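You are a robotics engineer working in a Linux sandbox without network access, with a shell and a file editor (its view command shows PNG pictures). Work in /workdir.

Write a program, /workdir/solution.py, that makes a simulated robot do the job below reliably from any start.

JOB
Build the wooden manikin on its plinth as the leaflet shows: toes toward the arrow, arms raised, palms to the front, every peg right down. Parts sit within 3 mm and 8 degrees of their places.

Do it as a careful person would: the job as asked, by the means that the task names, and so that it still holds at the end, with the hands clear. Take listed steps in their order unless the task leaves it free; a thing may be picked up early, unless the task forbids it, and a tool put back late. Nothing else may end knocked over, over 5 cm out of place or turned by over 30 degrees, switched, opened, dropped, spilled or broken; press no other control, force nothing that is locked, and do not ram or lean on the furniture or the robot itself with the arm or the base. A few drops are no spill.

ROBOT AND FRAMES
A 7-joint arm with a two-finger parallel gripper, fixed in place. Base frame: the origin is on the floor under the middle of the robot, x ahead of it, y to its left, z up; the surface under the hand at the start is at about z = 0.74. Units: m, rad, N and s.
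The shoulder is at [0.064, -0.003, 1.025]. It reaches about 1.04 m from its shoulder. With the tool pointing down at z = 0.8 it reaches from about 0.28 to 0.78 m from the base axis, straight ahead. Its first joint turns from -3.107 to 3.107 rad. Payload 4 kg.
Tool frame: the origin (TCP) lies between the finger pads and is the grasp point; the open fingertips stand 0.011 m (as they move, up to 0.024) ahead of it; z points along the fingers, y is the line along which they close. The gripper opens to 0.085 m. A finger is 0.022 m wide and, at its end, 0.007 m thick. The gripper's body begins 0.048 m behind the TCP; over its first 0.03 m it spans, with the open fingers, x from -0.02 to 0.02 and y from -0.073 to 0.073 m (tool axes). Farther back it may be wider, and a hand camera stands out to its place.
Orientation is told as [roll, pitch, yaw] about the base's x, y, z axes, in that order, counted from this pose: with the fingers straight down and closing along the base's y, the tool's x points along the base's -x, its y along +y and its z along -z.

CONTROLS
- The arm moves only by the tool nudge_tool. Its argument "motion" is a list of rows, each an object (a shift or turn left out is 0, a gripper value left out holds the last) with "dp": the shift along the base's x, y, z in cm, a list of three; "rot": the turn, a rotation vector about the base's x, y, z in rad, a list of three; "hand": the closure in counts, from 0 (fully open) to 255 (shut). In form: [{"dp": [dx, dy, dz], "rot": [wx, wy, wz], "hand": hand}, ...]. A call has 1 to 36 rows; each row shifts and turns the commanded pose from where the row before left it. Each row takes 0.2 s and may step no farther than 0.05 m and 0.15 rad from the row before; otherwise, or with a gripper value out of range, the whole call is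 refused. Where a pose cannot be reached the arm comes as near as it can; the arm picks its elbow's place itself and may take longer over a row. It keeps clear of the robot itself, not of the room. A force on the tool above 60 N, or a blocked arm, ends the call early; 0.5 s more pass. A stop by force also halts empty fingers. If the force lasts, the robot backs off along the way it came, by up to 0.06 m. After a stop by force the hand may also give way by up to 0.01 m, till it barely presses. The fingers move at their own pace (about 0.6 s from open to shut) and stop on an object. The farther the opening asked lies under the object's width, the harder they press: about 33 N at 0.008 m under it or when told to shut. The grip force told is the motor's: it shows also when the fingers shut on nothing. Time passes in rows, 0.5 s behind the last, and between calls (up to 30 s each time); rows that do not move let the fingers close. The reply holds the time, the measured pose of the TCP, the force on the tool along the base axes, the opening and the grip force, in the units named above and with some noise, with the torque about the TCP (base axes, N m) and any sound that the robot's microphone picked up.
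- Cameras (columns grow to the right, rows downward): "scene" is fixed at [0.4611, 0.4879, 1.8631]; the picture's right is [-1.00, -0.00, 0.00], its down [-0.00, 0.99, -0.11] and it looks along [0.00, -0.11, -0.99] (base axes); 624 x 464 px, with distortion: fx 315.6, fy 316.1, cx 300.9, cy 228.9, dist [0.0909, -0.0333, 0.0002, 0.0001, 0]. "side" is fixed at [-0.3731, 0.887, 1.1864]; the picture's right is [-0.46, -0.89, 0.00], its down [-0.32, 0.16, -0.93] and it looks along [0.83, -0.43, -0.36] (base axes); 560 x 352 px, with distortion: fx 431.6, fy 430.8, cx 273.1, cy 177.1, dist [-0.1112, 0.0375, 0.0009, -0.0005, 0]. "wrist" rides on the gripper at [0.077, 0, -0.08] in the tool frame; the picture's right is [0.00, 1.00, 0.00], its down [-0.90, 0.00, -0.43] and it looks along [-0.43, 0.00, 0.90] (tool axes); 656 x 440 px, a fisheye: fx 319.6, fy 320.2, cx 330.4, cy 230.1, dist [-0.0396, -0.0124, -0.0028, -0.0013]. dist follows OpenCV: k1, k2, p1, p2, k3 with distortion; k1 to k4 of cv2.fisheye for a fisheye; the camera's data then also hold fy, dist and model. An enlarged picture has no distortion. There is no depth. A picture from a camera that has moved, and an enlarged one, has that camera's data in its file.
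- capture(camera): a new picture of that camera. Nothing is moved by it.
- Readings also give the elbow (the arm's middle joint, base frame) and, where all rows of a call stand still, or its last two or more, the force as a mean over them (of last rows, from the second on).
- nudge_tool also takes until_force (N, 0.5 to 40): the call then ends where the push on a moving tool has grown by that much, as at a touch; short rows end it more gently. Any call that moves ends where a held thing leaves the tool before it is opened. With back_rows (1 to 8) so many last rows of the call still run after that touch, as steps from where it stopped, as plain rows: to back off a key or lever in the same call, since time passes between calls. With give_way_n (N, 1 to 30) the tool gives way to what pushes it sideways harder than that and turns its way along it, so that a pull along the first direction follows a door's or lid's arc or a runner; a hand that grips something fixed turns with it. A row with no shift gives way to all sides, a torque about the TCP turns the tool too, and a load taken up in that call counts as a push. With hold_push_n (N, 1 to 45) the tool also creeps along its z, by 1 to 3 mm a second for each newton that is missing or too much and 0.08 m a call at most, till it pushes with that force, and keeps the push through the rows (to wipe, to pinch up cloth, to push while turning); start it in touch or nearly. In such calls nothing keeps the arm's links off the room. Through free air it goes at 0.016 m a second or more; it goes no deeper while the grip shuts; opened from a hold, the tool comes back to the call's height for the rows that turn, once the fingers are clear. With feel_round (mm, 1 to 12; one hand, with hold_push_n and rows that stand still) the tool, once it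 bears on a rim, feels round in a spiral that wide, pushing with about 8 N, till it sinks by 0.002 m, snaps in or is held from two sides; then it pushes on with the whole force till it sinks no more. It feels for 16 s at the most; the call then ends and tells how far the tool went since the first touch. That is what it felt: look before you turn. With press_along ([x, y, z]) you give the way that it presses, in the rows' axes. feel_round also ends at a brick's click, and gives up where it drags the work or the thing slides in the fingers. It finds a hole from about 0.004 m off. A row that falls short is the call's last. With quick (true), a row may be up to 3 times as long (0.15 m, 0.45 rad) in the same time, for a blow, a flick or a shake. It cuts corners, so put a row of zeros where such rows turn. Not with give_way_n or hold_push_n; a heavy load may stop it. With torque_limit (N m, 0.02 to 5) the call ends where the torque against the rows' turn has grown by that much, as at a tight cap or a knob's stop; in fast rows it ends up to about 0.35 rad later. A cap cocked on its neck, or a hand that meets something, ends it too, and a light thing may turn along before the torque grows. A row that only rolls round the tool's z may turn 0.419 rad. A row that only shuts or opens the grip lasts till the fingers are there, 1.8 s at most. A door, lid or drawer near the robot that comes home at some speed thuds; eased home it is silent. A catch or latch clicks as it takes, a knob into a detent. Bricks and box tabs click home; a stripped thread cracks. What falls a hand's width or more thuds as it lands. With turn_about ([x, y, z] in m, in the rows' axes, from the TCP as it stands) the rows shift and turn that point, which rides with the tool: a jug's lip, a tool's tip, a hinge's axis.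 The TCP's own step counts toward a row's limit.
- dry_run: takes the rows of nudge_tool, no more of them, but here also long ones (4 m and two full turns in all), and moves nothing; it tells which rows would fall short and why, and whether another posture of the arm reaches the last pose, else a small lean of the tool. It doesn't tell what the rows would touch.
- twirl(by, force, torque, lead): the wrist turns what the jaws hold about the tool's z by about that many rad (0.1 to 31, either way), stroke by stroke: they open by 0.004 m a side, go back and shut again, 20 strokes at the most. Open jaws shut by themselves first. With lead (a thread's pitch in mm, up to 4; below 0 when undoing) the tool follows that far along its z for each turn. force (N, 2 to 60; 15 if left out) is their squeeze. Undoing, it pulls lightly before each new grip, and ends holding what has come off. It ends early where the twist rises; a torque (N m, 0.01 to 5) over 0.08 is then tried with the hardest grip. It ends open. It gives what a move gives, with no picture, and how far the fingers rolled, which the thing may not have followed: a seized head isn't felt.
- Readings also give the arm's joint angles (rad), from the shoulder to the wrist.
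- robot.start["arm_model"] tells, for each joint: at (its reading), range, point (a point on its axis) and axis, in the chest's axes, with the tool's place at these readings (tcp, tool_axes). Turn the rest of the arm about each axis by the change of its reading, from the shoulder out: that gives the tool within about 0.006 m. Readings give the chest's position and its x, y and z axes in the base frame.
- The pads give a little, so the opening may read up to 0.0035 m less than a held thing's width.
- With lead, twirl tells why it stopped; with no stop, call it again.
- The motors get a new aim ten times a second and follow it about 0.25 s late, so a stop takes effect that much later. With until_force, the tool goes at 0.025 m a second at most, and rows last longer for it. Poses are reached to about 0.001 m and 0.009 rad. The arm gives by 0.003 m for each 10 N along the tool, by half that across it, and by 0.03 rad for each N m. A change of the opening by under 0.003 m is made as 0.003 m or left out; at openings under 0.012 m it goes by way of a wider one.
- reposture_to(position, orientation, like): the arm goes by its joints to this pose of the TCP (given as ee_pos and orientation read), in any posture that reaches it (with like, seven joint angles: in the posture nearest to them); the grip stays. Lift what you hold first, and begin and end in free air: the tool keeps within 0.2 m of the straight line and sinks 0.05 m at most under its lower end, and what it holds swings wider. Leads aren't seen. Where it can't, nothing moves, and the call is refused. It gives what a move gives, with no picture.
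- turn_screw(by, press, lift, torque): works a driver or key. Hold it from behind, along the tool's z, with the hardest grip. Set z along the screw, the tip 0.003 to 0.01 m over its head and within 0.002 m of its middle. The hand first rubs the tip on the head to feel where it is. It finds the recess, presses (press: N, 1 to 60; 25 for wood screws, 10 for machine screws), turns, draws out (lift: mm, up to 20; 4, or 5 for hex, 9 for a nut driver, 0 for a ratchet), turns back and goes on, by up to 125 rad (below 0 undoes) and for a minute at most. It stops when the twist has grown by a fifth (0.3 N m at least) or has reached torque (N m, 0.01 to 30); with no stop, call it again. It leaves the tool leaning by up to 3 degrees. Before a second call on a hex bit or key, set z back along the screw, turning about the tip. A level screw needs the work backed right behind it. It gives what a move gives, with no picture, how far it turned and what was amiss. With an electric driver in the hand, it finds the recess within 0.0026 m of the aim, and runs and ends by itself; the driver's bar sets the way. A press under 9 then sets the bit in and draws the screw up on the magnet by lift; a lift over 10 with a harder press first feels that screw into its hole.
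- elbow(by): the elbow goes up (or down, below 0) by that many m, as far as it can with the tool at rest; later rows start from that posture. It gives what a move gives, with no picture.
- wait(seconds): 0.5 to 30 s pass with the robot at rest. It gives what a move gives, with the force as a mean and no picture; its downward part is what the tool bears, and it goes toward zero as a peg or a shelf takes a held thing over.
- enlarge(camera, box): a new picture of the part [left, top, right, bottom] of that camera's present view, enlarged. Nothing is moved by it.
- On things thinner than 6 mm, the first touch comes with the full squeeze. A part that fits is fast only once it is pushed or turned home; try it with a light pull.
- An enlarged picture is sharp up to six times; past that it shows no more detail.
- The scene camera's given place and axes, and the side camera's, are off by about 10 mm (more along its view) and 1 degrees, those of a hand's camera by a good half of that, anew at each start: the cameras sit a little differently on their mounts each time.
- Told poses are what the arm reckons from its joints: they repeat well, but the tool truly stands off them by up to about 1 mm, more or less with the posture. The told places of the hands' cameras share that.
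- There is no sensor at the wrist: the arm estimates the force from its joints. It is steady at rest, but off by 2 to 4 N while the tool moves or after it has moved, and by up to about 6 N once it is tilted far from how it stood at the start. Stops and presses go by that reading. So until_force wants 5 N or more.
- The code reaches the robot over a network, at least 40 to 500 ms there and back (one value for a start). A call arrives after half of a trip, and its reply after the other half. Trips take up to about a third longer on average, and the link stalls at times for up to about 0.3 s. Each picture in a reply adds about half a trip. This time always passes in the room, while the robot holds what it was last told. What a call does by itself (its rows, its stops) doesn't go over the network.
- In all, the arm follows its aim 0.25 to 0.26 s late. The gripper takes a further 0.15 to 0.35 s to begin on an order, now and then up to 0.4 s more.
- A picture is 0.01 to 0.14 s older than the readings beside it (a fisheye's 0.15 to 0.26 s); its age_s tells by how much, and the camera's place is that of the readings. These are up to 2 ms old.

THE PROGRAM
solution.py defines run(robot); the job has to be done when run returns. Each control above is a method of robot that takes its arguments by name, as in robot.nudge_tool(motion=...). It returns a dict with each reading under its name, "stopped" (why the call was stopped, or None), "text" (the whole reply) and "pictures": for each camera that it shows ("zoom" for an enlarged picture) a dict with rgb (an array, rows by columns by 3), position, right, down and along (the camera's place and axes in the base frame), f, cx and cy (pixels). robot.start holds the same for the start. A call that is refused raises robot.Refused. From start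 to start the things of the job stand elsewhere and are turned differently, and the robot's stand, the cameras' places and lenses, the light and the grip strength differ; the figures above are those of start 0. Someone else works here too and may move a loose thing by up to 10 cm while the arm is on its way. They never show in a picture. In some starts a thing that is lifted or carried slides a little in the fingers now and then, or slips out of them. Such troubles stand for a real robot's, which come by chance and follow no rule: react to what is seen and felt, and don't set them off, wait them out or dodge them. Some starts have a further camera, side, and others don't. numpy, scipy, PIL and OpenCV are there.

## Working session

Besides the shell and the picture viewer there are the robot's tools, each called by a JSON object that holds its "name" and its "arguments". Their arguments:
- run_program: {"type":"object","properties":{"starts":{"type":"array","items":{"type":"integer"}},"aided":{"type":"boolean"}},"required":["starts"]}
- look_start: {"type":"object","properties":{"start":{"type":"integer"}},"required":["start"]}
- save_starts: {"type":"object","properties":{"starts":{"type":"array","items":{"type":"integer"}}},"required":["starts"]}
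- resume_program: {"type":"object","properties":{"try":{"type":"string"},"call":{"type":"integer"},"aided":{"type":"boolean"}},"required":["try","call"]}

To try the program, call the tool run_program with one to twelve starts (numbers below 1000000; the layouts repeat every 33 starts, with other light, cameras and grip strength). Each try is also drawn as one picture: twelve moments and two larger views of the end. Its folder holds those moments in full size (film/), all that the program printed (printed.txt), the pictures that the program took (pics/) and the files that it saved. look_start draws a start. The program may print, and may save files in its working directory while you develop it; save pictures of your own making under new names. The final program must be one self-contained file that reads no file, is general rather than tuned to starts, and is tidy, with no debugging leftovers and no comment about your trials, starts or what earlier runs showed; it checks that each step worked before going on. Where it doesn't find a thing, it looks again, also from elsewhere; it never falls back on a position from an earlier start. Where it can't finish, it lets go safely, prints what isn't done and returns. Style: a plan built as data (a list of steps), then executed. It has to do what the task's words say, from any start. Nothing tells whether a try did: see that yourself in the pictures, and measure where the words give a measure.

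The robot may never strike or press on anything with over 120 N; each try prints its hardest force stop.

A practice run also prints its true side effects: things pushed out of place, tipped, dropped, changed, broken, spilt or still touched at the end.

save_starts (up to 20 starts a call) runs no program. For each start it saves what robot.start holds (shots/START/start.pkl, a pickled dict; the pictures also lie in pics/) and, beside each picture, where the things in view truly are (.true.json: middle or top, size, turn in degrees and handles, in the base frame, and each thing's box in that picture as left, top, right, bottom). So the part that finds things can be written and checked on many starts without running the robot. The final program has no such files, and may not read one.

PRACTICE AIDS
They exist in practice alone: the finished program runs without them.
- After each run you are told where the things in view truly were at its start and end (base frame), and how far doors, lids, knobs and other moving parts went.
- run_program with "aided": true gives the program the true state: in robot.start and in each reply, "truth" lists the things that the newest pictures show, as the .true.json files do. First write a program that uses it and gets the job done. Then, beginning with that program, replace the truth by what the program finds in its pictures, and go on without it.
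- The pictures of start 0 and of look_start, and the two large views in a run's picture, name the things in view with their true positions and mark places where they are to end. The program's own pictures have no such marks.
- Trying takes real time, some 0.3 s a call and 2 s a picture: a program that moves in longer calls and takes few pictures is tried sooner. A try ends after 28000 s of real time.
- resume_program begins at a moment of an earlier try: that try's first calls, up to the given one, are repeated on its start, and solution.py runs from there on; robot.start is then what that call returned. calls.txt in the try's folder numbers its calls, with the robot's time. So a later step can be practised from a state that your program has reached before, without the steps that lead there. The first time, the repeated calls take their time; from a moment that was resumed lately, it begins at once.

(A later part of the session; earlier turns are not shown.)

{"name": "run_program", "arguments": {"starts": [299,301,302,305,306,308,310,313,316,322]}}

```text
start 299: the program ran to its end; ended at 1659 s after 1023 calls; force stops 0; side effects: none; picture: runs/031_start299/film.png
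truly, at the start (base frame, m): weighted plinth middle [0.524, 0.317, 0.75], turned 164.0 degrees; manikin hips middle [0.078, 0.479, 0.77], turned -149.0 degrees; manikin chest middle [0.404, 0.077, 0.775], turned -52.0 degrees; manikin head middle [0.729, -0.061, 0.771], turned -140.0 degrees; manikin foot middle [0.406, 0.614, 0.754], turned -174.0 degrees; manikin shin middle [0.269, 0.467, 0.784], turned -45.0 degrees; manikin thigh middle [0.296, 0.643, 0.752], turned -122.0 degrees; manikin upper arm middle [0.599, 0.149, 0.766], turned 136.0 degrees; manikin forearm middle [0.566, -0.049, 0.769], turned 109.0 degrees; manikin hand middle [0.364, 0.32, 0.764], turned 42.0 degrees; manikin foot middle [0.471, 0.122, 0.754], turned 172.0 degrees; manikin shin middle [0.311, 0.424, 0.784], turned -45.0 degrees; manikin thigh middle [0.411, 0.169, 0.752], turned 85.0 degrees; manikin upper arm middle [0.701, 0.051, 0.766], turned -44.0 degrees; manikin forearm middle [0.766, 0.201, 0.769], turned -112.0 degrees; manikin hand middle [0.409, 0.26, 0.764], turned 87.0 degrees
truly, at the end (base frame, m): weighted plinth middle [0.524, 0.317, 0.75], turned 164.0 degrees; manikin hips middle [0.522, 0.31, 0.934], turned -16.0 degrees; manikin chest middle [0.522, 0.31, 0.987], turned 164.0 degrees; manikin head middle [0.522, 0.31, 1.041], turned -106.0 degrees; manikin foot middle [0.542, 0.319, 0.767], turned 164.0 degrees; manikin shin middle [0.506, 0.315, 0.812], turned 164.0 degrees; manikin thigh middle [0.506, 0.315, 0.877], turned 74.0 degrees; manikin upper arm middle [0.464, 0.327, 1.02], turned 164.0 degrees; manikin forearm middle [0.437, 0.335, 1.057], turned 164.0 degrees; manikin hand middle [0.436, 0.335, 1.098], turned -16.0 degrees; manikin foot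 middle [0.51, 0.329, 0.767], turned 164.0 degrees; manikin shin middle [0.538, 0.305, 0.812], turned 74.0 degrees; manikin thigh middle [0.538, 0.305, 0.877], turned 74.0 degrees; manikin upper arm middle [0.58, 0.293, 1.02], turned -16.0 degrees; manikin forearm middle [0.607, 0.285, 1.057], turned -16.0 degrees; manikin hand middle [0.608, 0.285, 1.098], turned -16.0 degrees
Trouble: no hips at the place last seen
The manikin is built.

start 301: the program ran to its end; ended at 1760 s after 998 calls; force stops 0; side effects: none; picture: runs/031_start301/film.png
truly, at the start (base frame, m): weighted plinth middle [0.504, -0.061, 0.75], turned 179.0 degrees; manikin hips middle [0.575, 0.367, 0.77], turned -33.0 degrees; manikin chest middle [0.6, -0.222, 0.775], turned 51.0 degrees; manikin head middle [0.648, -0.517, 0.771], turned 61.0 degrees; manikin foot middle [0.333, 0.05, 0.754], turned -19.0 degrees; manikin shin middle [0.47, 0.19, 0.784], turned -90.0 degrees; manikin thigh middle [0.627, -0.016, 0.752], turned 131.0 degrees; manikin upper arm middle [0.47, -0.29, 0.766], turned 90.0 degrees; manikin forearm middle [0.371, -0.414, 0.769], turned -45.0 degrees; manikin hand middle [0.333, -0.412, 0.764], turned 86.0 degrees; manikin foot middle [0.358, -0.115, 0.754], turned -81.0 degrees; manikin shin middle [0.47, 0.13, 0.784], turned -90.0 degrees; manikin thigh middle [0.638, 0.133, 0.752], turned 16.0 degrees; manikin upper arm middle [0.47, -0.431, 0.766], turned -90.0 degrees; manikin forearm middle [0.672, -0.271, 0.769], turned -100.0 degrees; manikin hand middle [0.729, -0.33, 0.764], turned 105.0 degrees
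truly, at the end (base frame, m): weighted plinth middle [0.497, -0.058, 0.75], turned 179.0 degrees; manikin hips middle [0.497, -0.066, 0.934], turned 179.0 degrees; manikin chest middle [0.497, -0.066, 0.987], turned -1.0 degrees; manikin head middle [0.497, -0.066, 1.041], turned -1.0 degrees; manikin foot middle [0.514, -0.052, 0.767], turned 179.0 degrees; manikin shin middle [0.48, -0.065, 0.812], turned 179.0 degrees; manikin thigh middle [0.48, -0.065, 0.877], turned 179.0 degrees; manikin upper arm middle [0.436, -0.064, 1.02], turned 179.0 degrees; manikin forearm middle [0.408, -0.064, 1.057], turned 179.0 degrees; manikin hand middle [0.407, -0.064, 1.098], turned 179.0 degrees; manikin foot middle [0.48, -0.051, 0.767], turned 178.0 degrees; manikin shin middle [0.514, -0.066, 0.812], turned 89.0 degrees; manikin thigh middle [0.514, -0.066, 0.877], turned -91.0 degrees; manikin upper arm middle [0.558, -0.067, 1.02], turned -1.0 degrees; manikin forearm middle [0.585, -0.068, 1.057], turned -91.0 degrees; manikin hand middle [0.586, -0.068, 1.098], turned 179.0 degrees
The manikin is built.

start 302: the program ran to its end; ended at 1964 s after 1130 calls; force stops 0; side effects: none; picture: runs/031_start302/film.png
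truly, at the start (base frame, m): weighted plinth middle [0.415, 0.08, 0.75], turned -75.0 degrees; manikin hips middle [0.614, 0.32, 0.77], turned -92.0 degrees; manikin chest middle [0.729, -0.097, 0.775], turned 123.0 degrees; manikin head middle [0.581, -0.369, 0.771], turned -158.0 degrees; manikin foot middle [0.299, 0.272, 0.754], turned 155.0 degrees; manikin shin middle [0.438, 0.336, 0.784], turned -95.0 degrees; manikin thigh middle [0.559, 0.161, 0.752], turned 75.0 degrees; manikin upper arm middle [0.587, 0.037, 0.747], turned 27.0 degrees; manikin forearm middle [0.643, -0.066, 0.769], turned 179.0 degrees; manikin hand middle [0.356, -0.068, 0.764], turned -170.0 degrees; manikin foot middle [0.286, 0.015, 0.754], turned -113.0 degrees; manikin shin middle [0.433, 0.276, 0.784], turned -95.0 degrees; manikin thigh middle [0.508, 0.453, 0.752], turned -99.0 degrees; manikin upper arm middle [0.47, -0.281, 0.766], turned -90.0 degrees; manikin forearm middle [0.322, -0.254, 0.769], turned 27.0 degrees; manikin hand middle [0.499, -0.041, 0.764], turned 110.0 degrees
truly, at the end (base frame, m): weighted plinth middle [0.415, 0.08, 0.75], turned -75.0 degrees; manikin hips middle [0.422, 0.082, 0.934], turned 104.0 degrees; manikin chest middle [0.422, 0.082, 0.987], turned -75.0 degrees; manikin head middle [0.422, 0.082, 1.041], turned 105.0 degrees; manikin foot middle [0.412, 0.062, 0.767], turned -76.0 degrees; manikin shin middle [0.426, 0.066, 0.812], turned 15.0 degrees; manikin thigh middle [0.427, 0.066, 0.877], turned -166.0 degrees; manikin upper arm middle [0.407, 0.141, 1.02], turned 105.0 degrees; manikin forearm middle [0.4, 0.168, 1.057], turned 105.0 degrees; manikin hand middle [0.4, 0.169, 1.098], turned -75.0 degrees; manikin foot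 middle [0.404, 0.095, 0.767], turned -75.0 degrees; manikin shin middle [0.418, 0.099, 0.812], turned 105.0 degrees; manikin thigh middle [0.418, 0.099, 0.877], turned -166.0 degrees; manikin upper arm middle [0.438, 0.023, 1.02], turned -75.0 degrees; manikin forearm middle [0.444, -0.004, 1.057], turned 105.0 degrees; manikin hand middle [0.444, -0.005, 1.098], turned -75.0 degrees
Trouble: the foot slipped out of the fingers
Trouble: the left foot did not end up in place
Trouble: the shin slipped out of the fingers
Trouble: the hand slipped out of the fingers
The manikin is built.

start 305: the program ran to its end; ended at 2095 s after 1165 calls; force stops 0; side effects: none; picture: runs/031_start305/film.png
truly, at the start (base frame, m): weighted plinth middle [0.408, 0.321, 0.75], turned -134.0 degrees; manikin hips middle [0.248, 0.323, 0.77], turned 19.0 degrees; manikin chest middle [0.716, 0.271, 0.775], turned 19.0 degrees; manikin head middle [0.717, 0.007, 0.771], turned -91.0 degrees; manikin foot middle [0.461, 0.465, 0.754], turned 53.0 degrees; manikin shin middle [0.233, 0.502, 0.784], turned -45.0 degrees; manikin thigh middle [0.454, 0.54, 0.751], turned -153.0 degrees; manikin upper arm middle [0.573, 0.221, 0.766], turned 135.0 degrees; manikin forearm middle [0.433, 0.162, 0.769], turned -87.0 degrees; manikin hand middle [0.524, 0.16, 0.764], turned 36.0 degrees; manikin foot middle [0.312, 0.207, 0.754], turned -168.0 degrees; manikin shin middle [0.276, 0.46, 0.784], turned -45.0 degrees; manikin thigh middle [0.551, 0.369, 0.752], turned 155.0 degrees; manikin upper arm middle [0.674, 0.122, 0.766], turned -45.0 degrees; manikin forearm middle [0.621, 0.036, 0.769], turned -2.0 degrees; manikin hand middle [0.389, 0.142, 0.764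], turned -1.0 degrees
truly, at the end (base frame, m): weighted plinth middle [0.408, 0.321, 0.75], turned -134.0 degrees; manikin hips middle [0.413, 0.315, 0.934], turned -134.0 degrees; manikin chest middle [0.413, 0.315, 0.987], turned 46.0 degrees; manikin head middle [0.413, 0.315, 1.041], turned 136.0 degrees; manikin foot middle [0.415, 0.338, 0.767], turned -134.0 degrees; manikin shin middle [0.402, 0.303, 0.812], turned -44.0 degrees; manikin thigh middle [0.402, 0.303, 0.877], turned 46.0 degrees; manikin upper arm middle [0.456, 0.359, 1.02], turned 46.0 degrees; manikin forearm middle [0.475, 0.379, 1.057], turned -134.0 degrees; manikin hand middle [0.476, 0.38, 1.098], turned 46.0 degrees; manikin foot middle [0.391, 0.313, 0.767], turned -134.0 degrees; manikin shin middle [0.425, 0.328, 0.812], turned -44.0 degrees; manikin thigh middle [0.425, 0.328, 0.877], turned 46.0 degrees; manikin upper arm middle [0.371, 0.272, 1.02], turned -134.0 degrees; manikin forearm middle [0.352, 0.252, 1.057], turned -134.0 degrees; manikin hand middle [0.351, 0.251, 1.098], turned 46.0 degrees
Trouble: the foot slipped out of the fingers
Trouble: the foot slipped out of the fingers
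Trouble: the foot slipped out of the fingers
Trouble: no hips at the place last seen
The manikin is built.

start 306: the program ran to its end; ended at 2820 s after 1648 calls; force stops 0; side effects: none; picture: runs/031_start306/film.png
truly, at the start (base frame, m): weighted plinth middle [0.453, 0.391, 0.75], turned -45.0 degrees; manikin hips middle [0.406, 0.528, 0.77], turned 37.0 degrees; manikin chest middle [0.721, 0.428, 0.775], turned 53.0 degrees; manikin head middle [0.404, 0.299, 0.771], turned 13.0 degrees; manikin foot middle [0.126, 0.771, 0.754], turned 159.0 degrees; manikin shin middle [0.202, 0.654, 0.784], turned -57.0 degrees; manikin thigh middle [0.243, 0.426, 0.752], turned 71.0 degrees; manikin upper arm middle [0.537, 0.269, 0.766], turned 135.0 degrees; manikin forearm middle [0.309, 0.325, 0.769], turned 129.0 degrees; manikin hand middle [0.567, 0.451, 0.764], turned -51.0 degrees; manikin foot middle [0.149, 0.455, 0.754], turned 91.0 degrees; manikin shin middle [0.235, 0.604, 0.784], turned -57.0 degrees; manikin thigh middle [0.285, 0.364, 0.752], turned 4.0 degrees; manikin upper arm middle [0.637, 0.17, 0.766], turned -45.0 degrees; manikin forearm middle [0.703, 0.312, 0.769], turned 8.0 degrees; manikin hand middle [0.529, 0.079, 0.764], turned 29.0 degrees
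truly, at the end (base frame, m): weighted plinth middle [0.453, 0.391, 0.75], turned -45.0 degrees; manikin hips middle [0.458, 0.396, 0.934], turned -44.0 degrees; manikin chest middle [0.458, 0.396, 0.987], turned -44.0 degrees; manikin head middle [0.458, 0.396, 1.041], turned 136.0 degrees; manikin foot middle [0.46, 0.374, 0.767], turned -45.0 degrees; manikin shin middle [0.446, 0.408, 0.812], turned 135.0 degrees; manikin thigh middle [0.47, 0.384, 0.877], turned 46.0 degrees; manikin upper arm middle [0.415, 0.439, 1.02], turned 136.0 degrees; manikin forearm middle [0.395, 0.458, 1.057], turned -45.0 degrees; manikin hand middle [0.394, 0.459, 1.098], turned -44.0 degrees; manikin foot middle [0.436, 0.398, 0.767], turned -45.0 degrees; manikin shin middle [0.47, 0.384, 0.812], turned -45.0 degrees; manikin thigh middle [0.446, 0.408, 0.877], turned 46.0 degrees; manikin upper arm middle [0.501, 0.354, 1.021], turned -44.0 degrees; manikin forearm middle [0.521, 0.335, 1.057], turned 46.0 degrees; manikin hand middle [0.564, 0.023, 0.746], turned -88.0 degrees
Trouble: the hand slipped out of the fingers
Trouble: the fingers did not close on the hand
Trouble: the hand slipped out of the fingers
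Trouble: the fingers did not close on the hand
Trouble: the fingers did not close on the hand
Trouble: the hand slipped out of the fingers
Trouble: the fingers did not close on the hand
Trouble: the hand slipped out of the fingers
Trouble: the hand slipped out of the fingers
Trouble: the hand slipped out of the fingers
Given up: there were too many tries in vain
Not done: left hand, the last check

start 308: the program ran to its end; ended at 1567 s after 923 calls; force stops 0; side effects: none; picture: runs/031_start308/film.png
truly, at the start (base frame, m): weighted plinth middle [0.445, 0.273, 0.75], turned -41.0 degrees; manikin hips middle [0.351, 0.637, 0.77], turned -65.0 degrees; manikin chest middle [0.239, 0.256, 0.775], turned -42.0 degrees; manikin head middle [0.77, 0.263, 0.771], turned -175.0 degrees; manikin foot middle [0.303, 0.326, 0.754], turned 81.0 degrees; manikin shin middle [0.233, 0.502, 0.784], turned -45.0 degrees; manikin thigh middle [0.093, 0.549, 0.752], turned 73.0 degrees; manikin upper arm middle [0.564, 0.136, 0.76], turned 46.0 degrees; manikin forearm middle [0.437, 0.152, 0.769], turned -37.0 degrees; manikin hand middle [0.575, 0.365, 0.764], turned -75.0 degrees; manikin foot middle [0.332, 0.173, 0.754], turned -43.0 degrees; manikin shin middle [0.276, 0.46, 0.784], turned -45.0 degrees; manikin thigh middle [0.198, 0.463, 0.752], turned -114.0 degrees; manikin upper arm middle [0.672, 0.063, 0.766], turned -45.0 degrees; manikin forearm middle [0.653, 0.301, 0.769], turned -108.0 degrees; manikin hand middle [0.321, 0.25, 0.764], turned 13.0 degrees
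truly, at the end (base frame, m): weighted plinth middle [0.445, 0.273, 0.75], turned -41.0 degrees; manikin hips middle [0.45, 0.279, 0.934], turned 139.0 degrees; manikin chest middle [0.45, 0.279, 0.987], turned -41.0 degrees; manikin head middle [0.45, 0.279, 1.041], turned -41.0 degrees; manikin foot middle [0.453, 0.257, 0.767], turned -41.0 degrees; manikin shin middle [0.437, 0.29, 0.812], turned 139.0 degrees; manikin thigh middle [0.462, 0.268, 0.877], turned 49.0 degrees; manikin upper arm middle [0.404, 0.319, 1.02], turned 139.0 degrees; manikin forearm middle [0.516, 0.221, 1.057], turned 139.0 degrees; manikin hand middle [0.382, 0.338, 1.098], turned -41.0 degrees; manikin foot middle [0.427, 0.279, 0.767], turned -41.0 degrees; manikin shin middle [0.463, 0.268, 0.812], turned 139.0 degrees; manikin thigh middle [0.437, 0.291, 0.877], turned 49.0 degrees; manikin upper arm middle [0.495, 0.24, 1.02], turned -41.0 degrees; manikin forearm middle [0.383, 0.337, 1.057], turned -41.0 degrees; manikin hand middle [0.517, 0.221, 1.098], turned 139.0 degrees
The manikin is built.

start 310: the program ran to its end; ended at 1723 s after 928 calls; force stops 0; side effects: none; picture: runs/031_start310/film.png
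truly, at the start (base frame, m): weighted plinth middle [0.366, 0.41, 0.75], turned -46.0 degrees; manikin hips middle [0.09, 0.434, 0.77], turned 113.0 degrees; manikin chest middle [0.727, 0.158, 0.775], turned -125.0 degrees; manikin head middle [0.563, 0.453, 0.771], turned -119.0 degrees; manikin foot middle [0.255, 0.733, 0.754], turned -180.0 degrees; manikin shin middle [0.127, 0.608, 0.784], turned -45.0 degrees; manikin thigh middle [0.276, 0.517, 0.752], turned -48.0 degrees; manikin upper arm middle [0.437, 0.294, 0.76], turned -80.0 degrees; manikin forearm middle [0.248, 0.389, 0.769], turned -55.0 degrees; manikin hand middle [0.395, 0.518, 0.764], turned -5.0 degrees; manikin foot middle [0.264, 0.338, 0.754], turned -66.0 degrees; manikin shin middle [0.169, 0.566, 0.784], turned -45.0 degrees; manikin thigh middle [0.34, 0.577, 0.752], turned 8.0 degrees; manikin upper arm middle [0.563, 0.163, 0.766], turned -46.0 degrees; manikin forearm middle [0.712, 0.356, 0.769], turned 169.0 degrees; manikin hand middle [0.47, 0.066, 0.764], turned -136.0 degrees
truly, at the end (base frame, m): weighted plinth middle [0.366, 0.41, 0.75], turned -45.0 degrees; manikin hips middle [0.371, 0.415, 0.934], turned -45.0 degrees; manikin chest middle [0.371, 0.415, 0.987], turned -46.0 degrees; manikin head middle [0.371, 0.415, 1.041], turned -46.0 degrees; manikin foot middle [0.349, 0.417, 0.767], turned -45.0 degrees; manikin shin middle [0.383, 0.403, 0.812], turned -46.0 degrees; manikin thigh middle [0.383, 0.403, 0.877], turned -135.0 degrees; manikin upper arm middle [0.413, 0.372, 1.02], turned -46.0 degrees; manikin forearm middle [0.433, 0.352, 1.057], turned 44.0 degrees; manikin hand middle [0.308, 0.479, 1.098], turned -46.0 degrees; manikin foot middle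 [0.372, 0.393, 0.767], turned -46.0 degrees; manikin shin middle [0.359, 0.427, 0.812], turned 134.0 degrees; manikin thigh middle [0.359, 0.428, 0.877], turned -135.0 degrees; manikin upper arm middle [0.329, 0.459, 1.02], turned 134.0 degrees; manikin forearm middle [0.309, 0.478, 1.057], turned -136.0 degrees; manikin hand middle [0.434, 0.351, 1.098], turned -46.0 degrees
Trouble: the fingers did not close on the thigh
The manikin is built.

start 313: the program ran to its end; ended at 2332 s after 1354 calls; force stops 0; side effects: none; picture: runs/031_start313/film.png
truly, at the start (base frame, m): weighted plinth middle [0.461, 0.32, 0.75], turned -45.0 degrees; manikin hips middle [0.2, 0.664, 0.77], turned -46.0 degrees; manikin chest middle [0.476, 0.482, 0.775], turned 136.0 degrees; manikin head middle [0.636, 0.334, 0.771], turned -47.0 degrees; manikin foot middle [0.158, 0.555, 0.762], turned 30.0 degrees; manikin shin middle [0.228, 0.478, 0.784], turned -38.0 degrees; manikin thigh middle [0.397, 0.266, 0.752], turned 17.0 degrees; manikin upper arm middle [0.466, 0.181, 0.747], turned 36.0 degrees; manikin forearm middle [0.259, 0.342, 0.769], turned -138.0 degrees; manikin hand middle [0.596, 0.016, 0.764], turned -151.0 degrees; manikin foot middle [0.32, 0.378, 0.765], turned -128.0 degrees; manikin shin middle [0.275, 0.441, 0.784], turned -38.0 degrees; manikin thigh middle [0.37, 0.21, 0.752], turned -129.0 degrees; manikin upper arm middle [0.7, 0.031, 0.766], turned -48.0 degrees; manikin forearm middle [0.588, 0.298, 0.769], turned 163.0 degrees; manikin hand middle [0.354, 0.157, 0.764], turned -107.0 degrees
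truly, at the end (base frame, m): weighted plinth middle [0.461, 0.32, 0.75], turned -45.0 degrees; manikin hips middle [0.467, 0.326, 0.934], turned -45.0 degrees; manikin chest middle [0.467, 0.326, 0.987], turned -45.0 degrees; manikin head middle [0.467, 0.326, 1.041], turned -45.0 degrees; manikin foot middle [0.468, 0.303, 0.767], turned -45.0 degrees; manikin shin middle [0.479, 0.314, 0.812], turned 135.0 degrees; manikin thigh middle [0.479, 0.314, 0.877], turned 45.0 degrees; manikin upper arm middle [0.424, 0.369, 1.02], turned 135.0 degrees; manikin forearm middle [0.529, 0.263, 1.057], turned 45.0 degrees; manikin hand middle [0.53, 0.262, 1.098], turned 135.0 degrees; manikin foot middle [0.444, 0.327, 0.767], turned -45.0 degrees; manikin shin middle [0.455, 0.338, 0.812], turned -45.0 degrees; manikin thigh middle [0.455, 0.338, 0.877], turned 46.0 degrees; manikin upper arm middle [0.51, 0.283, 1.02], turned -45.0 degrees; manikin forearm middle [0.404, 0.388, 1.057], turned 135.0 degrees; manikin hand middle [0.404, 0.389, 1.098], turned -45.0 degrees
Trouble: the foot slipped out of the fingers
Trouble: the right foot did not end up in place
Trouble: no hips at the place last seen
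Trouble: the hand slipped out of the fingers
Trouble: the fingers did not close on the hand
Trouble: the hand slipped out of the fingers
The manikin is built.

start 316: the program ran to its end; ended at 1890 s after 1035 calls; force stops 0; side effects: none; picture: runs/031_start316/film.png
truly, at the start (base frame, m): weighted plinth middle [0.398, 0.546, 0.75], turned 49.0 degrees; manikin hips middle [0.057, 0.582, 0.77], turned -163.0 degrees; manikin chest middle [0.382, 0.138, 0.775], turned 93.0 degrees; manikin head middle [0.392, 0.399, 0.771], turned -177.0 degrees; manikin foot middle [0.245, 0.761, 0.754], turned -138.0 degrees; manikin shin middle [0.176, 0.654, 0.784], turned -44.0 degrees; manikin thigh middle [0.525, 0.492, 0.752], turned 164.0 degrees; manikin upper arm middle [0.502, 0.292, 0.766], turned 135.0 degrees; manikin forearm middle [0.581, 0.487, 0.769], turned -47.0 degrees; manikin hand middle [0.371, 0.326, 0.764], turned -178.0 degrees; manikin foot middle [0.064, 0.798, 0.754], turned -93.0 degrees; manikin shin middle [0.218, 0.612, 0.784], turned -44.0 degrees; manikin thigh middle [0.311, 0.362, 0.752], turned -107.0 degrees; manikin upper arm middle [0.602, 0.192, 0.766], turned -45.0 degrees; manikin forearm middle [0.631, 0.367, 0.769], turned -121.0 degrees; manikin hand middle [0.504, 0.146, 0.764], turned -129.0 degrees
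truly, at the end (base frame, m): weighted plinth middle [0.398, 0.546, 0.75], turned 49.0 degrees; manikin hips middle [0.393, 0.551, 0.934], turned 49.0 degrees; manikin chest middle [0.392, 0.551, 0.987], turned -131.0 degrees; manikin head middle [0.392, 0.551, 1.041], turned -131.0 degrees; manikin foot middle [0.392, 0.528, 0.767], turned 49.0 degrees; manikin shin middle [0.381, 0.538, 0.812], turned 139.0 degrees; manikin thigh middle [0.381, 0.538, 0.877], turned 139.0 degrees; manikin upper arm middle [0.432, 0.596, 1.02], turned 49.0 degrees; manikin forearm middle [0.335, 0.484, 1.057], turned -41.0 degrees; manikin hand middle [0.451, 0.618, 1.098], turned -131.0 degrees; manikin foot middle [0.415, 0.554, 0.767], turned 49.0 degrees; manikin shin middle [0.404, 0.563, 0.812], turned 49.0 degrees; manikin thigh middle [0.404, 0.563, 0.877], turned -131.0 degrees; manikin upper arm middle [0.353, 0.505, 1.02], turned -131.0 degrees; manikin forearm middle [0.45, 0.617, 1.057], turned -131.0 degrees; manikin hand middle [0.334, 0.483, 1.098], turned 49.0 degrees
Trouble: no thigh at the place last seen
Trouble: the upper arm slipped out of the fingers
The manikin is built.

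start 322: the program ran to its end; ended at 1872 s after 920 calls; force stops 0; side effects: none; picture: runs/031_start322/film.png
truly, at the start (base frame, m): weighted plinth middle [0.352, 0.391, 0.75], turned 149.0 degrees; manikin hips middle [0.125, 0.792, 0.77], turned 64.0 degrees; manikin chest middle [0.663, 0.289, 0.775], turned -144.0 degrees; manikin head middle [0.322, 0.175, 0.771], turned 29.0 degrees; manikin foot middle [0.065, 0.469, 0.754], turned 112.0 degrees; manikin shin middle [0.127, 0.608, 0.784], turned -45.0 degrees; manikin thigh middle [0.083, 0.554, 0.752], turned 52.0 degrees; manikin upper arm middle [0.466, 0.269, 0.766], turned 135.0 degrees; manikin forearm middle [0.633, 0.383, 0.769], turned 68.0 degrees; manikin hand middle [0.265, 0.327, 0.764], turned 122.0 degrees; manikin foot middle [0.238, 0.289, 0.754], turned 82.0 degrees; manikin shin middle [0.17, 0.566, 0.784], turned -45.0 degrees; manikin thigh middle [0.258, 0.707, 0.752], turned -69.0 degrees; manikin upper arm middle [0.566, 0.169, 0.766], turned -45.0 degrees; manikin forearm middle [0.473, 0.115, 0.769], turned 34.0 degrees; manikin hand middle [0.512, 0.476, 0.764], turned -77.0 degrees
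truly, at the end (base frame, m): weighted plinth middle [0.352, 0.391, 0.75], turned 149.0 degrees; manikin hips middle [0.348, 0.385, 0.934], turned 150.0 degrees; manikin chest middle [0.349, 0.385, 0.987], turned -30.0 degrees; manikin head middle [0.349, 0.385, 1.041], turned -120.0 degrees; manikin foot middle [0.37, 0.389, 0.767], turned 149.0 degrees; manikin shin middle [0.334, 0.394, 0.812], turned 149.0 degrees; manikin thigh middle [0.363, 0.376, 0.877], turned -121.0 degrees; manikin upper arm middle [0.401, 0.354, 1.02], turned -30.0 degrees; manikin forearm middle [0.425, 0.34, 1.057], turned -120.0 degrees; manikin hand middle [0.272, 0.431, 1.098], turned 149.0 degrees; manikin foot middle [0.341, 0.406, 0.767], turned 149.0 degrees; manikin shin middle [0.363, 0.376, 0.812], turned 149.0 degrees; manikin thigh middle [0.334, 0.393, 0.877], turned -120.0 degrees; manikin upper arm middle [0.296, 0.416, 1.02], turned 149.0 degrees; manikin forearm middle [0.273, 0.43, 1.057], turned -31.0 degrees; manikin hand middle [0.426, 0.34, 1.098], turned -30.0 degrees
The manikin is built.
```

```bash
cd /workdir; cmp solution.py dev/final_031.py && echo same; wc solution.py; python3 -m py_compile solution.py && echo compiles; (cd tmp; python3 lint.py ../solution.py); grep -n -i -E "open\(|pickle|truth|imwrite|\.save\(|start [0-9]|trial|debug" solution.py | head -20; sed -n 1,40p solution.py; ls -d */ | head -30
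```

```text
same
  2364  14521 118528 solution.py
compiles
unused {'_', '__init__', '__post_init__'}
undefined set()
['        light = sign * np.log([sample(view.rgb, view.pixels(spots))[:, 2] + 10 for view in views])']
"""Builds the wooden manikin on its plinth, in the leaflet's order.

The hand camera is calibrated on the plinth, and every part is found by fitting its outline to
enlarged pictures. Each step of PLAN takes one part, measures it in the fingers, pushes its peg
home and looks whether it sits. Lengths are in metres, except in the part drawings (millimetres).
Poses are 4 x 4 matrices in the base frame.
"""
import copy
import itertools
from collections import Counter
from contextlib import suppress
from dataclasses import dataclass
from functools import cached_property, lru_cache

import cv2
import numpy as np
from scipy import ndimage
from scipy.spatial import ConvexHull, cKDTree
from scipy.spatial.transform import Rotation

MM = 0.001
DEG = np.pi / 180
X, Y, Z = np.eye(3)
DOWN = np.diag([-1.0, 1.0, -1.0])


class Trouble(Exception):
    """A step did not work, and may be tried again."""


class NoWay(Trouble):
    """The arm cannot get to a pose from where it is."""


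class TimeUp(Exception):
    """The work has taken so long that it is given up."""


SETBACKS = (Trouble, ValueError)        # the latter where pictures leave nothing to fit

__pycache__/
dev/
exp/
pics/
rooms/
runs/
shots/
start0/
tmp/
```

```bash
cd /workdir; ls runs | tail -5; ls runs/*031* 2>/dev/null | head -30; wc -l dev/src/*.py; cat tmp/ed.py | head -40
```

```text
031_start308
031_start310
031_start313
031_start316
031_start322
runs/031_start299:
calls.txt
film
film.png
pics
printed.txt
solution.py

runs/031_start301:
calls.txt
film
film.png
pics
printed.txt
solution.py

runs/031_start302:
calls.txt
film
film.png
pics
printed.txt
solution.py

runs/031_start305:
calls.txt
film
film.png
pics
printed.txt
   144 dev/src/00_head.py
   216 dev/src/10_models.py
   429 dev/src/20_vision.py
   399 dev/src/30_arm.py
   464 dev/src/35_finding.py
   261 dev/src/40_plan.py
   499 dev/src/50_job.py
  2412 total
def edit(f,pairs):
    f='/workdir/dev/src/'+f if '/' not in f else f
    s=open(f).read()
    for a,b in pairs:
        if isinstance(a,tuple):
            assert s.count(a[0])==1,(f,s.count(a[0]),a[0])
            i=s.index(a[0]); j=s.index(a[1],i+1) if a[1] else len(s); s=s[:i]+b+s[j:]
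        else:
            assert s.count(a)==1,(f,s.count(a),a)
            s=s.replace(a,b)
    open(f,'w').write(s)
```

```bash
cd /workdir; cat runs/031_start306/printed.txt; wc -l runs/031_start306/calls.txt; cat dev/src/40_plan.py
```

```text
Trouble: the hand slipped out of the fingers
Trouble: the fingers did not close on the hand
Trouble: the hand slipped out of the fingers
Trouble: the fingers did not close on the hand
Trouble: the fingers did not close on the hand
Trouble: the hand slipped out of the fingers
Trouble: the fingers did not close on the hand
Trouble: the hand slipped out of the fingers
Trouble: the hand slipped out of the fingers
Trouble: the hand slipped out of the fingers
Given up: there were too many tries in vain
Not done: left hand, the last check
1644 runs/031_start306/calls.txt


# ---------------------------------------------------------------- choosing grips

STANDOFF, LIFT = 0.05, 0.045      # how far the empty hand goes straight along its fingers, and a part straight up
OPEN_BY = 6.5 * MM                # how much wider than a part the fingers open


def opened(width):
    return min(width + OPEN_BY, FULL_OPENING)


def backed_off(tools, distance=STANDOFF):
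    return tools @ flat_pose(0, 0, -distance)


def raised(tools, height=LIFT):
    return flat_pose(0, 0, height) @ tools


def hanging(point):
    """The tool pointing down at a point, with its camera on the side away from the robot."""
    return pose(turn(Z * (heading(point) + np.pi)) @ DOWN, point)


def pointing(point, tilts):
    """Poses of the tool, from all sides and at some tilts, that have its shut fingertips at a point."""
    around = np.arange(8) * np.pi / 4
    tools = [pose(turn(Z * side) @ turn(Y * tilt) @ turn(Z * roll) @ DOWN, point)
             for tilt, side, roll in itertools.product(tilts, around, around)]
    return backed_off(np.array(tools), fingertip(0.0))


@lru_cache(maxsize=None)
def grip_table(kind):
    """All grips on a kind of part: the tool's poses in the part's frame, the widths and the costs."""
    poses, widths, costs = [], [], []
    for point, line, cost in kind.grips:
        along = np.arange(-0.07, 0.07, 0.0001)
        inside = along[np.min([beyond(planes, point + np.outer(along, line)) for planes in kind.faces], 0) < 0]
        middle, width = point + line * (inside[0] + inside[-1]) / 2, inside[-1] - inside[0]
        down = unit(np.cross(line, np.cross(line, Z if abs(line[2]) < 0.9 else Y)))
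        for y, angle in itertools.product((line, -line), np.arange(24) * np.pi / 12):
            z = turn(line * angle) @ down
            R = np.c_[np.cross(y, z), y, z]
            for bite, aside in (*itertools.product((4, 7, 12), (-6.5, 0, 6.5)), (3, -8), (3, 8)):
                poses.append(pose(R, middle - R @ (aside * MM, 0, fingertip(width) - bite * MM)))
                widths.append(width)
                costs.append(cost + {3: 0.9, 4: 0.45, 7: 0.12, 12: 0}[bite] + 0.3 * (aside != 0))
    return np.array(poses), np.array(widths), np.array(costs)


@lru_cache(maxsize=None)
def grip_fits(kind, k):
    """Whether the fingers meet the part where the grip means them to, and nowhere else."""
    poses, widths, _ = grip_table(kind)
    return Shape(widths[k] + 1.6 * MM).gap(apply(inverse(poses[k]), kind.skin)) > 0


class Site:
    """A pose of a part, with what each grip costs there: for taking the part, or for leaving it."""

    def __init__(self, room, kind, T, cloud, final=False, leeway=0.0):
        self.room, self.kind, self.pose, self.cloud, self.final = room, kind, T, cloud, final
        self.leeway = leeway                            # how much closer to things the fingers may come than in a plan
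        self.risk = 3.0 if T[2, 2] > 0.99 else 2.0      # the cost of putting the part down; on its peg it may topple
        self.surcharges = {}

    @cached_property
    def costs(self):
        grips, widths, _ = grip_table(self.kind)
        return self.rough_costs(self.pose @ grips, widths, self.leeway)

    def rough_costs(self, tools, widths, leeway):
        """Costs from reach, tilt and the table alone; inf where a grip is out of the question."""
        tilt = np.arccos(np.clip(-tools[:, 2, 2], -1, 1))
        costs = np.where(tilt < 78 * DEG + 150 * leeway, 0.5 * (tilt / (60 * DEG)) ** 2, np.inf)
        floor = min(self.room.table, apply(self.pose, self.kind.corners)[:, 2].min())
        for width in np.unique(widths.round(3)):
            those = np.flatnonzero((widths.round(3) == width) & np.isfinite(costs))
            height = np.minimum(Shape(width).lowest(tools[those]), Shape(opened(width)).lowest(tools[those]))
            costs[those] += self.nearness(height - floor + leeway + 0.6 * MM)
        those = np.flatnonzero(np.isfinite(costs))
        if len(those):
            stages = (tools[those], backed_off(tools[those]), raised(tools[those]))
            margin = np.min([self.room.linkage.solve(T)[1] for T in stages], 0)
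            costs[those] += np.where(margin > 0.02 - 30 * leeway, 1.5 * np.maximum(0.3 - margin, 0), np.inf)
        if self.final:
            sight = unit(tools[:, :3] @ (0.077, 0, -0.08, 1) - self.pose[:3, 3])
            slant = np.arccos(sight[:, 2]) / DEG
            costs += np.maximum(slant - 35, 0) / 30 + np.maximum(14 - slant, 0) / 60
            if not self.kind.sockets:   # only its peg shows how it lies in the fingers
                costs += np.maximum(33 - slant, 0) / 12
        return costs

    @staticmethod
    def nearness(gap):
        return np.where(gap > 1.2 * MM, 0.7 * np.clip(1 - gap / (5 * MM), 0, 1), np.inf)

    def surcharge(self, tool, width, leeway):
        """What the nearness of other things adds to a grip's cost."""
        shut, wide = Shape(width), Shape(opened(width))
        gap = np.inf
        for T, shape in ((tool, wide), (raised(tool, 0.02), shut), (raised(tool), shut),
                         (backed_off(tool, 0.022), wide), (backed_off(tool), wide)):
            gap = min(gap, shape.gap(apply(inverse(T), self.cloud)) + leeway, self.room.forearm_gap(T, self.cloud))
            if gap < 1.2 * MM:
                break
        return float(self.nearness(gap))

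    def extra(self, k):
        if k not in self.surcharges:
            grips, widths, _ = grip_table(self.kind)
            fits = grip_fits(self.kind, k)
            self.surcharges[k] = self.surcharge(self.pose @ grips[k], widths[k], self.leeway) if fits else np.inf
        return self.surcharges[k]

    def cost_as_held(self, held, width):
        """What it costs to leave a part here as it lies in the fingers; this may come closer to things than a plan."""
        tool = self.pose @ inverse(held.pose)
        cost = self.rough_costs(tool[None], np.array([width]), 1 * MM)[0]
        return cost + self.surcharge(tool, width, 1 * MM) if cost < np.inf else cost


@dataclass
class Move:
    cost: float
    grip: np.ndarray      # the tool's pose in the part's frame
    width: float
    target: Site


class Planner:
    def __init__(self, room):
        self.room = room

    def goal_sites(self, kind, goal, without=None):
        cloud = self.room.cloud(apply(goal, kind.middle), without)
        return [Site(self.room, kind, goal @ T, cloud, True) for T in kind.turns]

    def best_move(self, source, targets, onward, limit=np.inf):
        """The cheapest way to carry a part from a site to one of some others, each with a cost to go on from it."""
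        grips, widths, own = grip_table(source.kind)
        usable = np.flatnonzero(own + source.costs < limit)
        costs = np.array([target.costs[usable] + more for target, more in zip(targets, onward)])
        costs += (own + source.costs)[usable]
        best, open_ways = None, np.argwhere(costs < limit)
        for j, i in open_ways[np.argsort(costs[costs < limit])]:
            cost, k = costs[j, i], usable[i]
            if cost >= limit:
                break
            if cost + source.extra(k) < limit and cost + source.extra(k) + targets[j].extra(k) < limit:
                best = Move(cost + source.extra(k) + targets[j].extra(k), grips[k], widths[k], targets[j])
                limit = best.cost - 0.05
        return best

    def free_places(self, near, without=None, count=2):
        """Places on the table with room around them, in easy reach."""
        grid = plane_grid((0.3, 0), 0.7, 0.015, TABLE).reshape(-1, 3)
        radius = np.linalg.norm(grid[:, :2], axis=1)
        grid = grid[(radius > 0.36) & (radius < 0.74) & (grid[:, 0] > 0.15) & (self.room.inside(grid) > 0.07)]
        room_around = cKDTree(self.room.cloud(without=without)[:, :2]).query(grid[:, :2])[0]
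        merit = (np.minimum(room_around, 0.1) - 0.05 * np.linalg.norm(grid - near, axis=1)
                 - 0.15 * np.abs(np.linalg.norm(grid[:, :2], axis=1) - 0.55)
                 - 0.4 * np.maximum(0.22 - np.linalg.norm(grid - self.room.plinth.middle, axis=1), 0)
                 - (room_around < 0.05))
        places = []
        for _ in range(count):
            places.append(grid[merit.argmax()])
            merit -= np.linalg.norm(grid - places[-1], axis=1) < 0.15
        return places

    def sites(self, kind, ups, place, without=None):
        """The poses of a part on the table at a place, with each of some directions of its own pointing up."""
        cloud = self.room.cloud(place, without)
        return [Site(self.room, kind, raised(kind.resting(up, yaw, *place[:2]), self.room.table - TABLE), cloud)
                for up in ups for yaw in np.arange(8) * np.pi / 4]

    def next_move(self, part, goal):
        """The next thing to do with a loose part: into its place if that goes well, else to a better rest."""
        kind, up = part.kind, part.pose[2, :3]
        source = Site(self.room, kind, part.pose, self.room.cloud(part.middle, part), leeway=0.5 * MM)
        goals = self.goal_sites(kind, goal, part)
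        best = self.best_move(source, goals, np.zeros(len(goals)))
        if best and best.cost < 3.2 or not self.best_move(source, [source], [0]):
            return best
        steady = kind.steady[np.argmax(kind.steady @ up)]
        up = up if steady @ up > np.cos(8 * DEG) else steady
        ups = [up, *(rest for rest in kind.rests if rest @ up < np.cos(8 * DEG))]
        places = self.free_places(part.middle, part)
        for place in places:
            rests = self.sites(kind, ups, place, part)
            targets, onward = goals, np.zeros(len(goals))
            for _ in range(4):
                moves = [self.best_move(rest, targets, onward) for rest in rests]
                targets = goals + rests
                onward = np.r_[np.zeros(len(goals)),
                               [move.cost + rest.risk if move else np.inf for rest, move in zip(rests, moves)]]
                best = self.best_move(source, targets, onward, best.cost if best else np.inf) or best
                if best:
                    return best
        ups = thinned(unit(self.room.chance.normal(size=(99, 3))), 0.8)
        return self.tumble(source, self.sites(kind, ups, places[0], part))

    def tumble(self, source, sites):
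        """A last resort: the part is turned as nearly upright as a grip allows, and then left to settle as it may."""
        return self.best_move(source, sites, [15 - 4 * site.pose[2, 2] for site in sites])

    def rest_for(self, held, width, near):
        """Where and how to put down a part as it lies in the fingers."""
        places = self.free_places(near)
        rests = [rest for place in places for rest in self.sites(held.kind, held.kind.rests, place)]
        costs = [rest.cost_as_held(held, width) + rest.risk for rest in rests]
        if min(costs) < np.inf:
            return rests[np.argmin(costs)]
        tool = hanging(places[0])
        tool = raised(tool, self.room.table - Shape(opened(width), held).lowest(tool))
        return Site(self.room, held.kind, tool @ held.pose, rests[0].cloud)

    def pressing_pose(self, part):
        """The pose in which the shut fingertips rest on a built part, right above its peg."""
        top = part.kind.corners[np.hypot(*part.kind.corners[:, :2].T) < 0.01, 2].max()
        cloud, shape = self.room.cloud(part.middle, part), Shape(0.0)
        tools = pointing(apply(part.pose, Z * top), (0, 0.25))
        merits = [min(self.room.gap(raised(tool, -4 * MM), shape, cloud), 0.015, margin / 20) - 0.1 * tool[2, 2]
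                  for tool, margin in zip(tools, self.room.linkage.solve(tools)[1])]
        return tools[np.argmax(merits)]

    def shifts_out(self, part, cloud):
        """The ways along which a part can be shoved without meeting anything; those that end in the open come first."""
        own, found = apply(part.pose, part.kind.sparse_skin), []
        around = cKDTree(cloud[cloud[:, 2] > own[:, 2].min() + 3 * MM])
        for angle, length in itertools.product(np.arange(16) * np.pi / 8, (0.025, 0.055)):
            shift = turn(Z * angle) @ X * length
            gaps, end = around.query(own + np.linspace(0, shift, 9)[:, None])[0].min(1), part.middle + shift
            on_table = self.room.inside(end) > min(self.room.inside(part.middle), 0.08)
            if on_table and gaps.min() > min(gaps[0] - 0.5 * MM, 5 * MM):
                found.append((min(gaps[-1], 0.03) + 0.4 * min(np.linalg.norm(end - self.room.plinth.middle), 0.2)
                              - 0.6 * abs(np.linalg.norm(end[:2]) - 0.55) + self.room.chance.uniform(0, 0.008), shift))
        return [shift for _, shift in sorted(found, key=lambda f: -f[0])]

    def stroke(self, part):
        """The start and end of a stroke of the shut fingers that shoves a part out of a tight place, and its shift."""
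        room, shape, own = self.room, Shape(0.0), part.skin
        cloud = room.cloud(part.middle, part)
        tools = pointing(part.middle, (0.1, 0.4, 0.7, 0.95, 1.15))
        tools[:, 2, 3] += max(own[:, 2].min(), room.table) + 2.5 * MM - shape.lowest(tools)
        both = np.vstack([cloud, own])
        for shift in self.shifts_out(part, cloud):
            way = unit(shift)
            behind = ((part.middle - own) @ way).max()
            for play in (0.015, 0.028):
                starts, ends = (pose(p=offset - way * behind) @ tools for offset in (-way * play, shift - way * 0.01))
                stages = (starts, ends, backed_off(starts), backed_off(ends))
                margins = np.min([room.linkage.solve(T)[1] for T in stages], 0)
                for start, end in zip(starts[margins > 0.03], ends[margins > 0.03]):
                    if (all(room.gap(backed_off(start, back), shape, both) > 1.5 * MM for back in (0, 0.02, STANDOFF))
                            and all(room.gap(T, shape, cloud) > 1.5 * MM
                                    for T in (backed_off(end), *line_between(start, end, 0.012)[::-1]))):
                        return start, end, shift
        return None
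```

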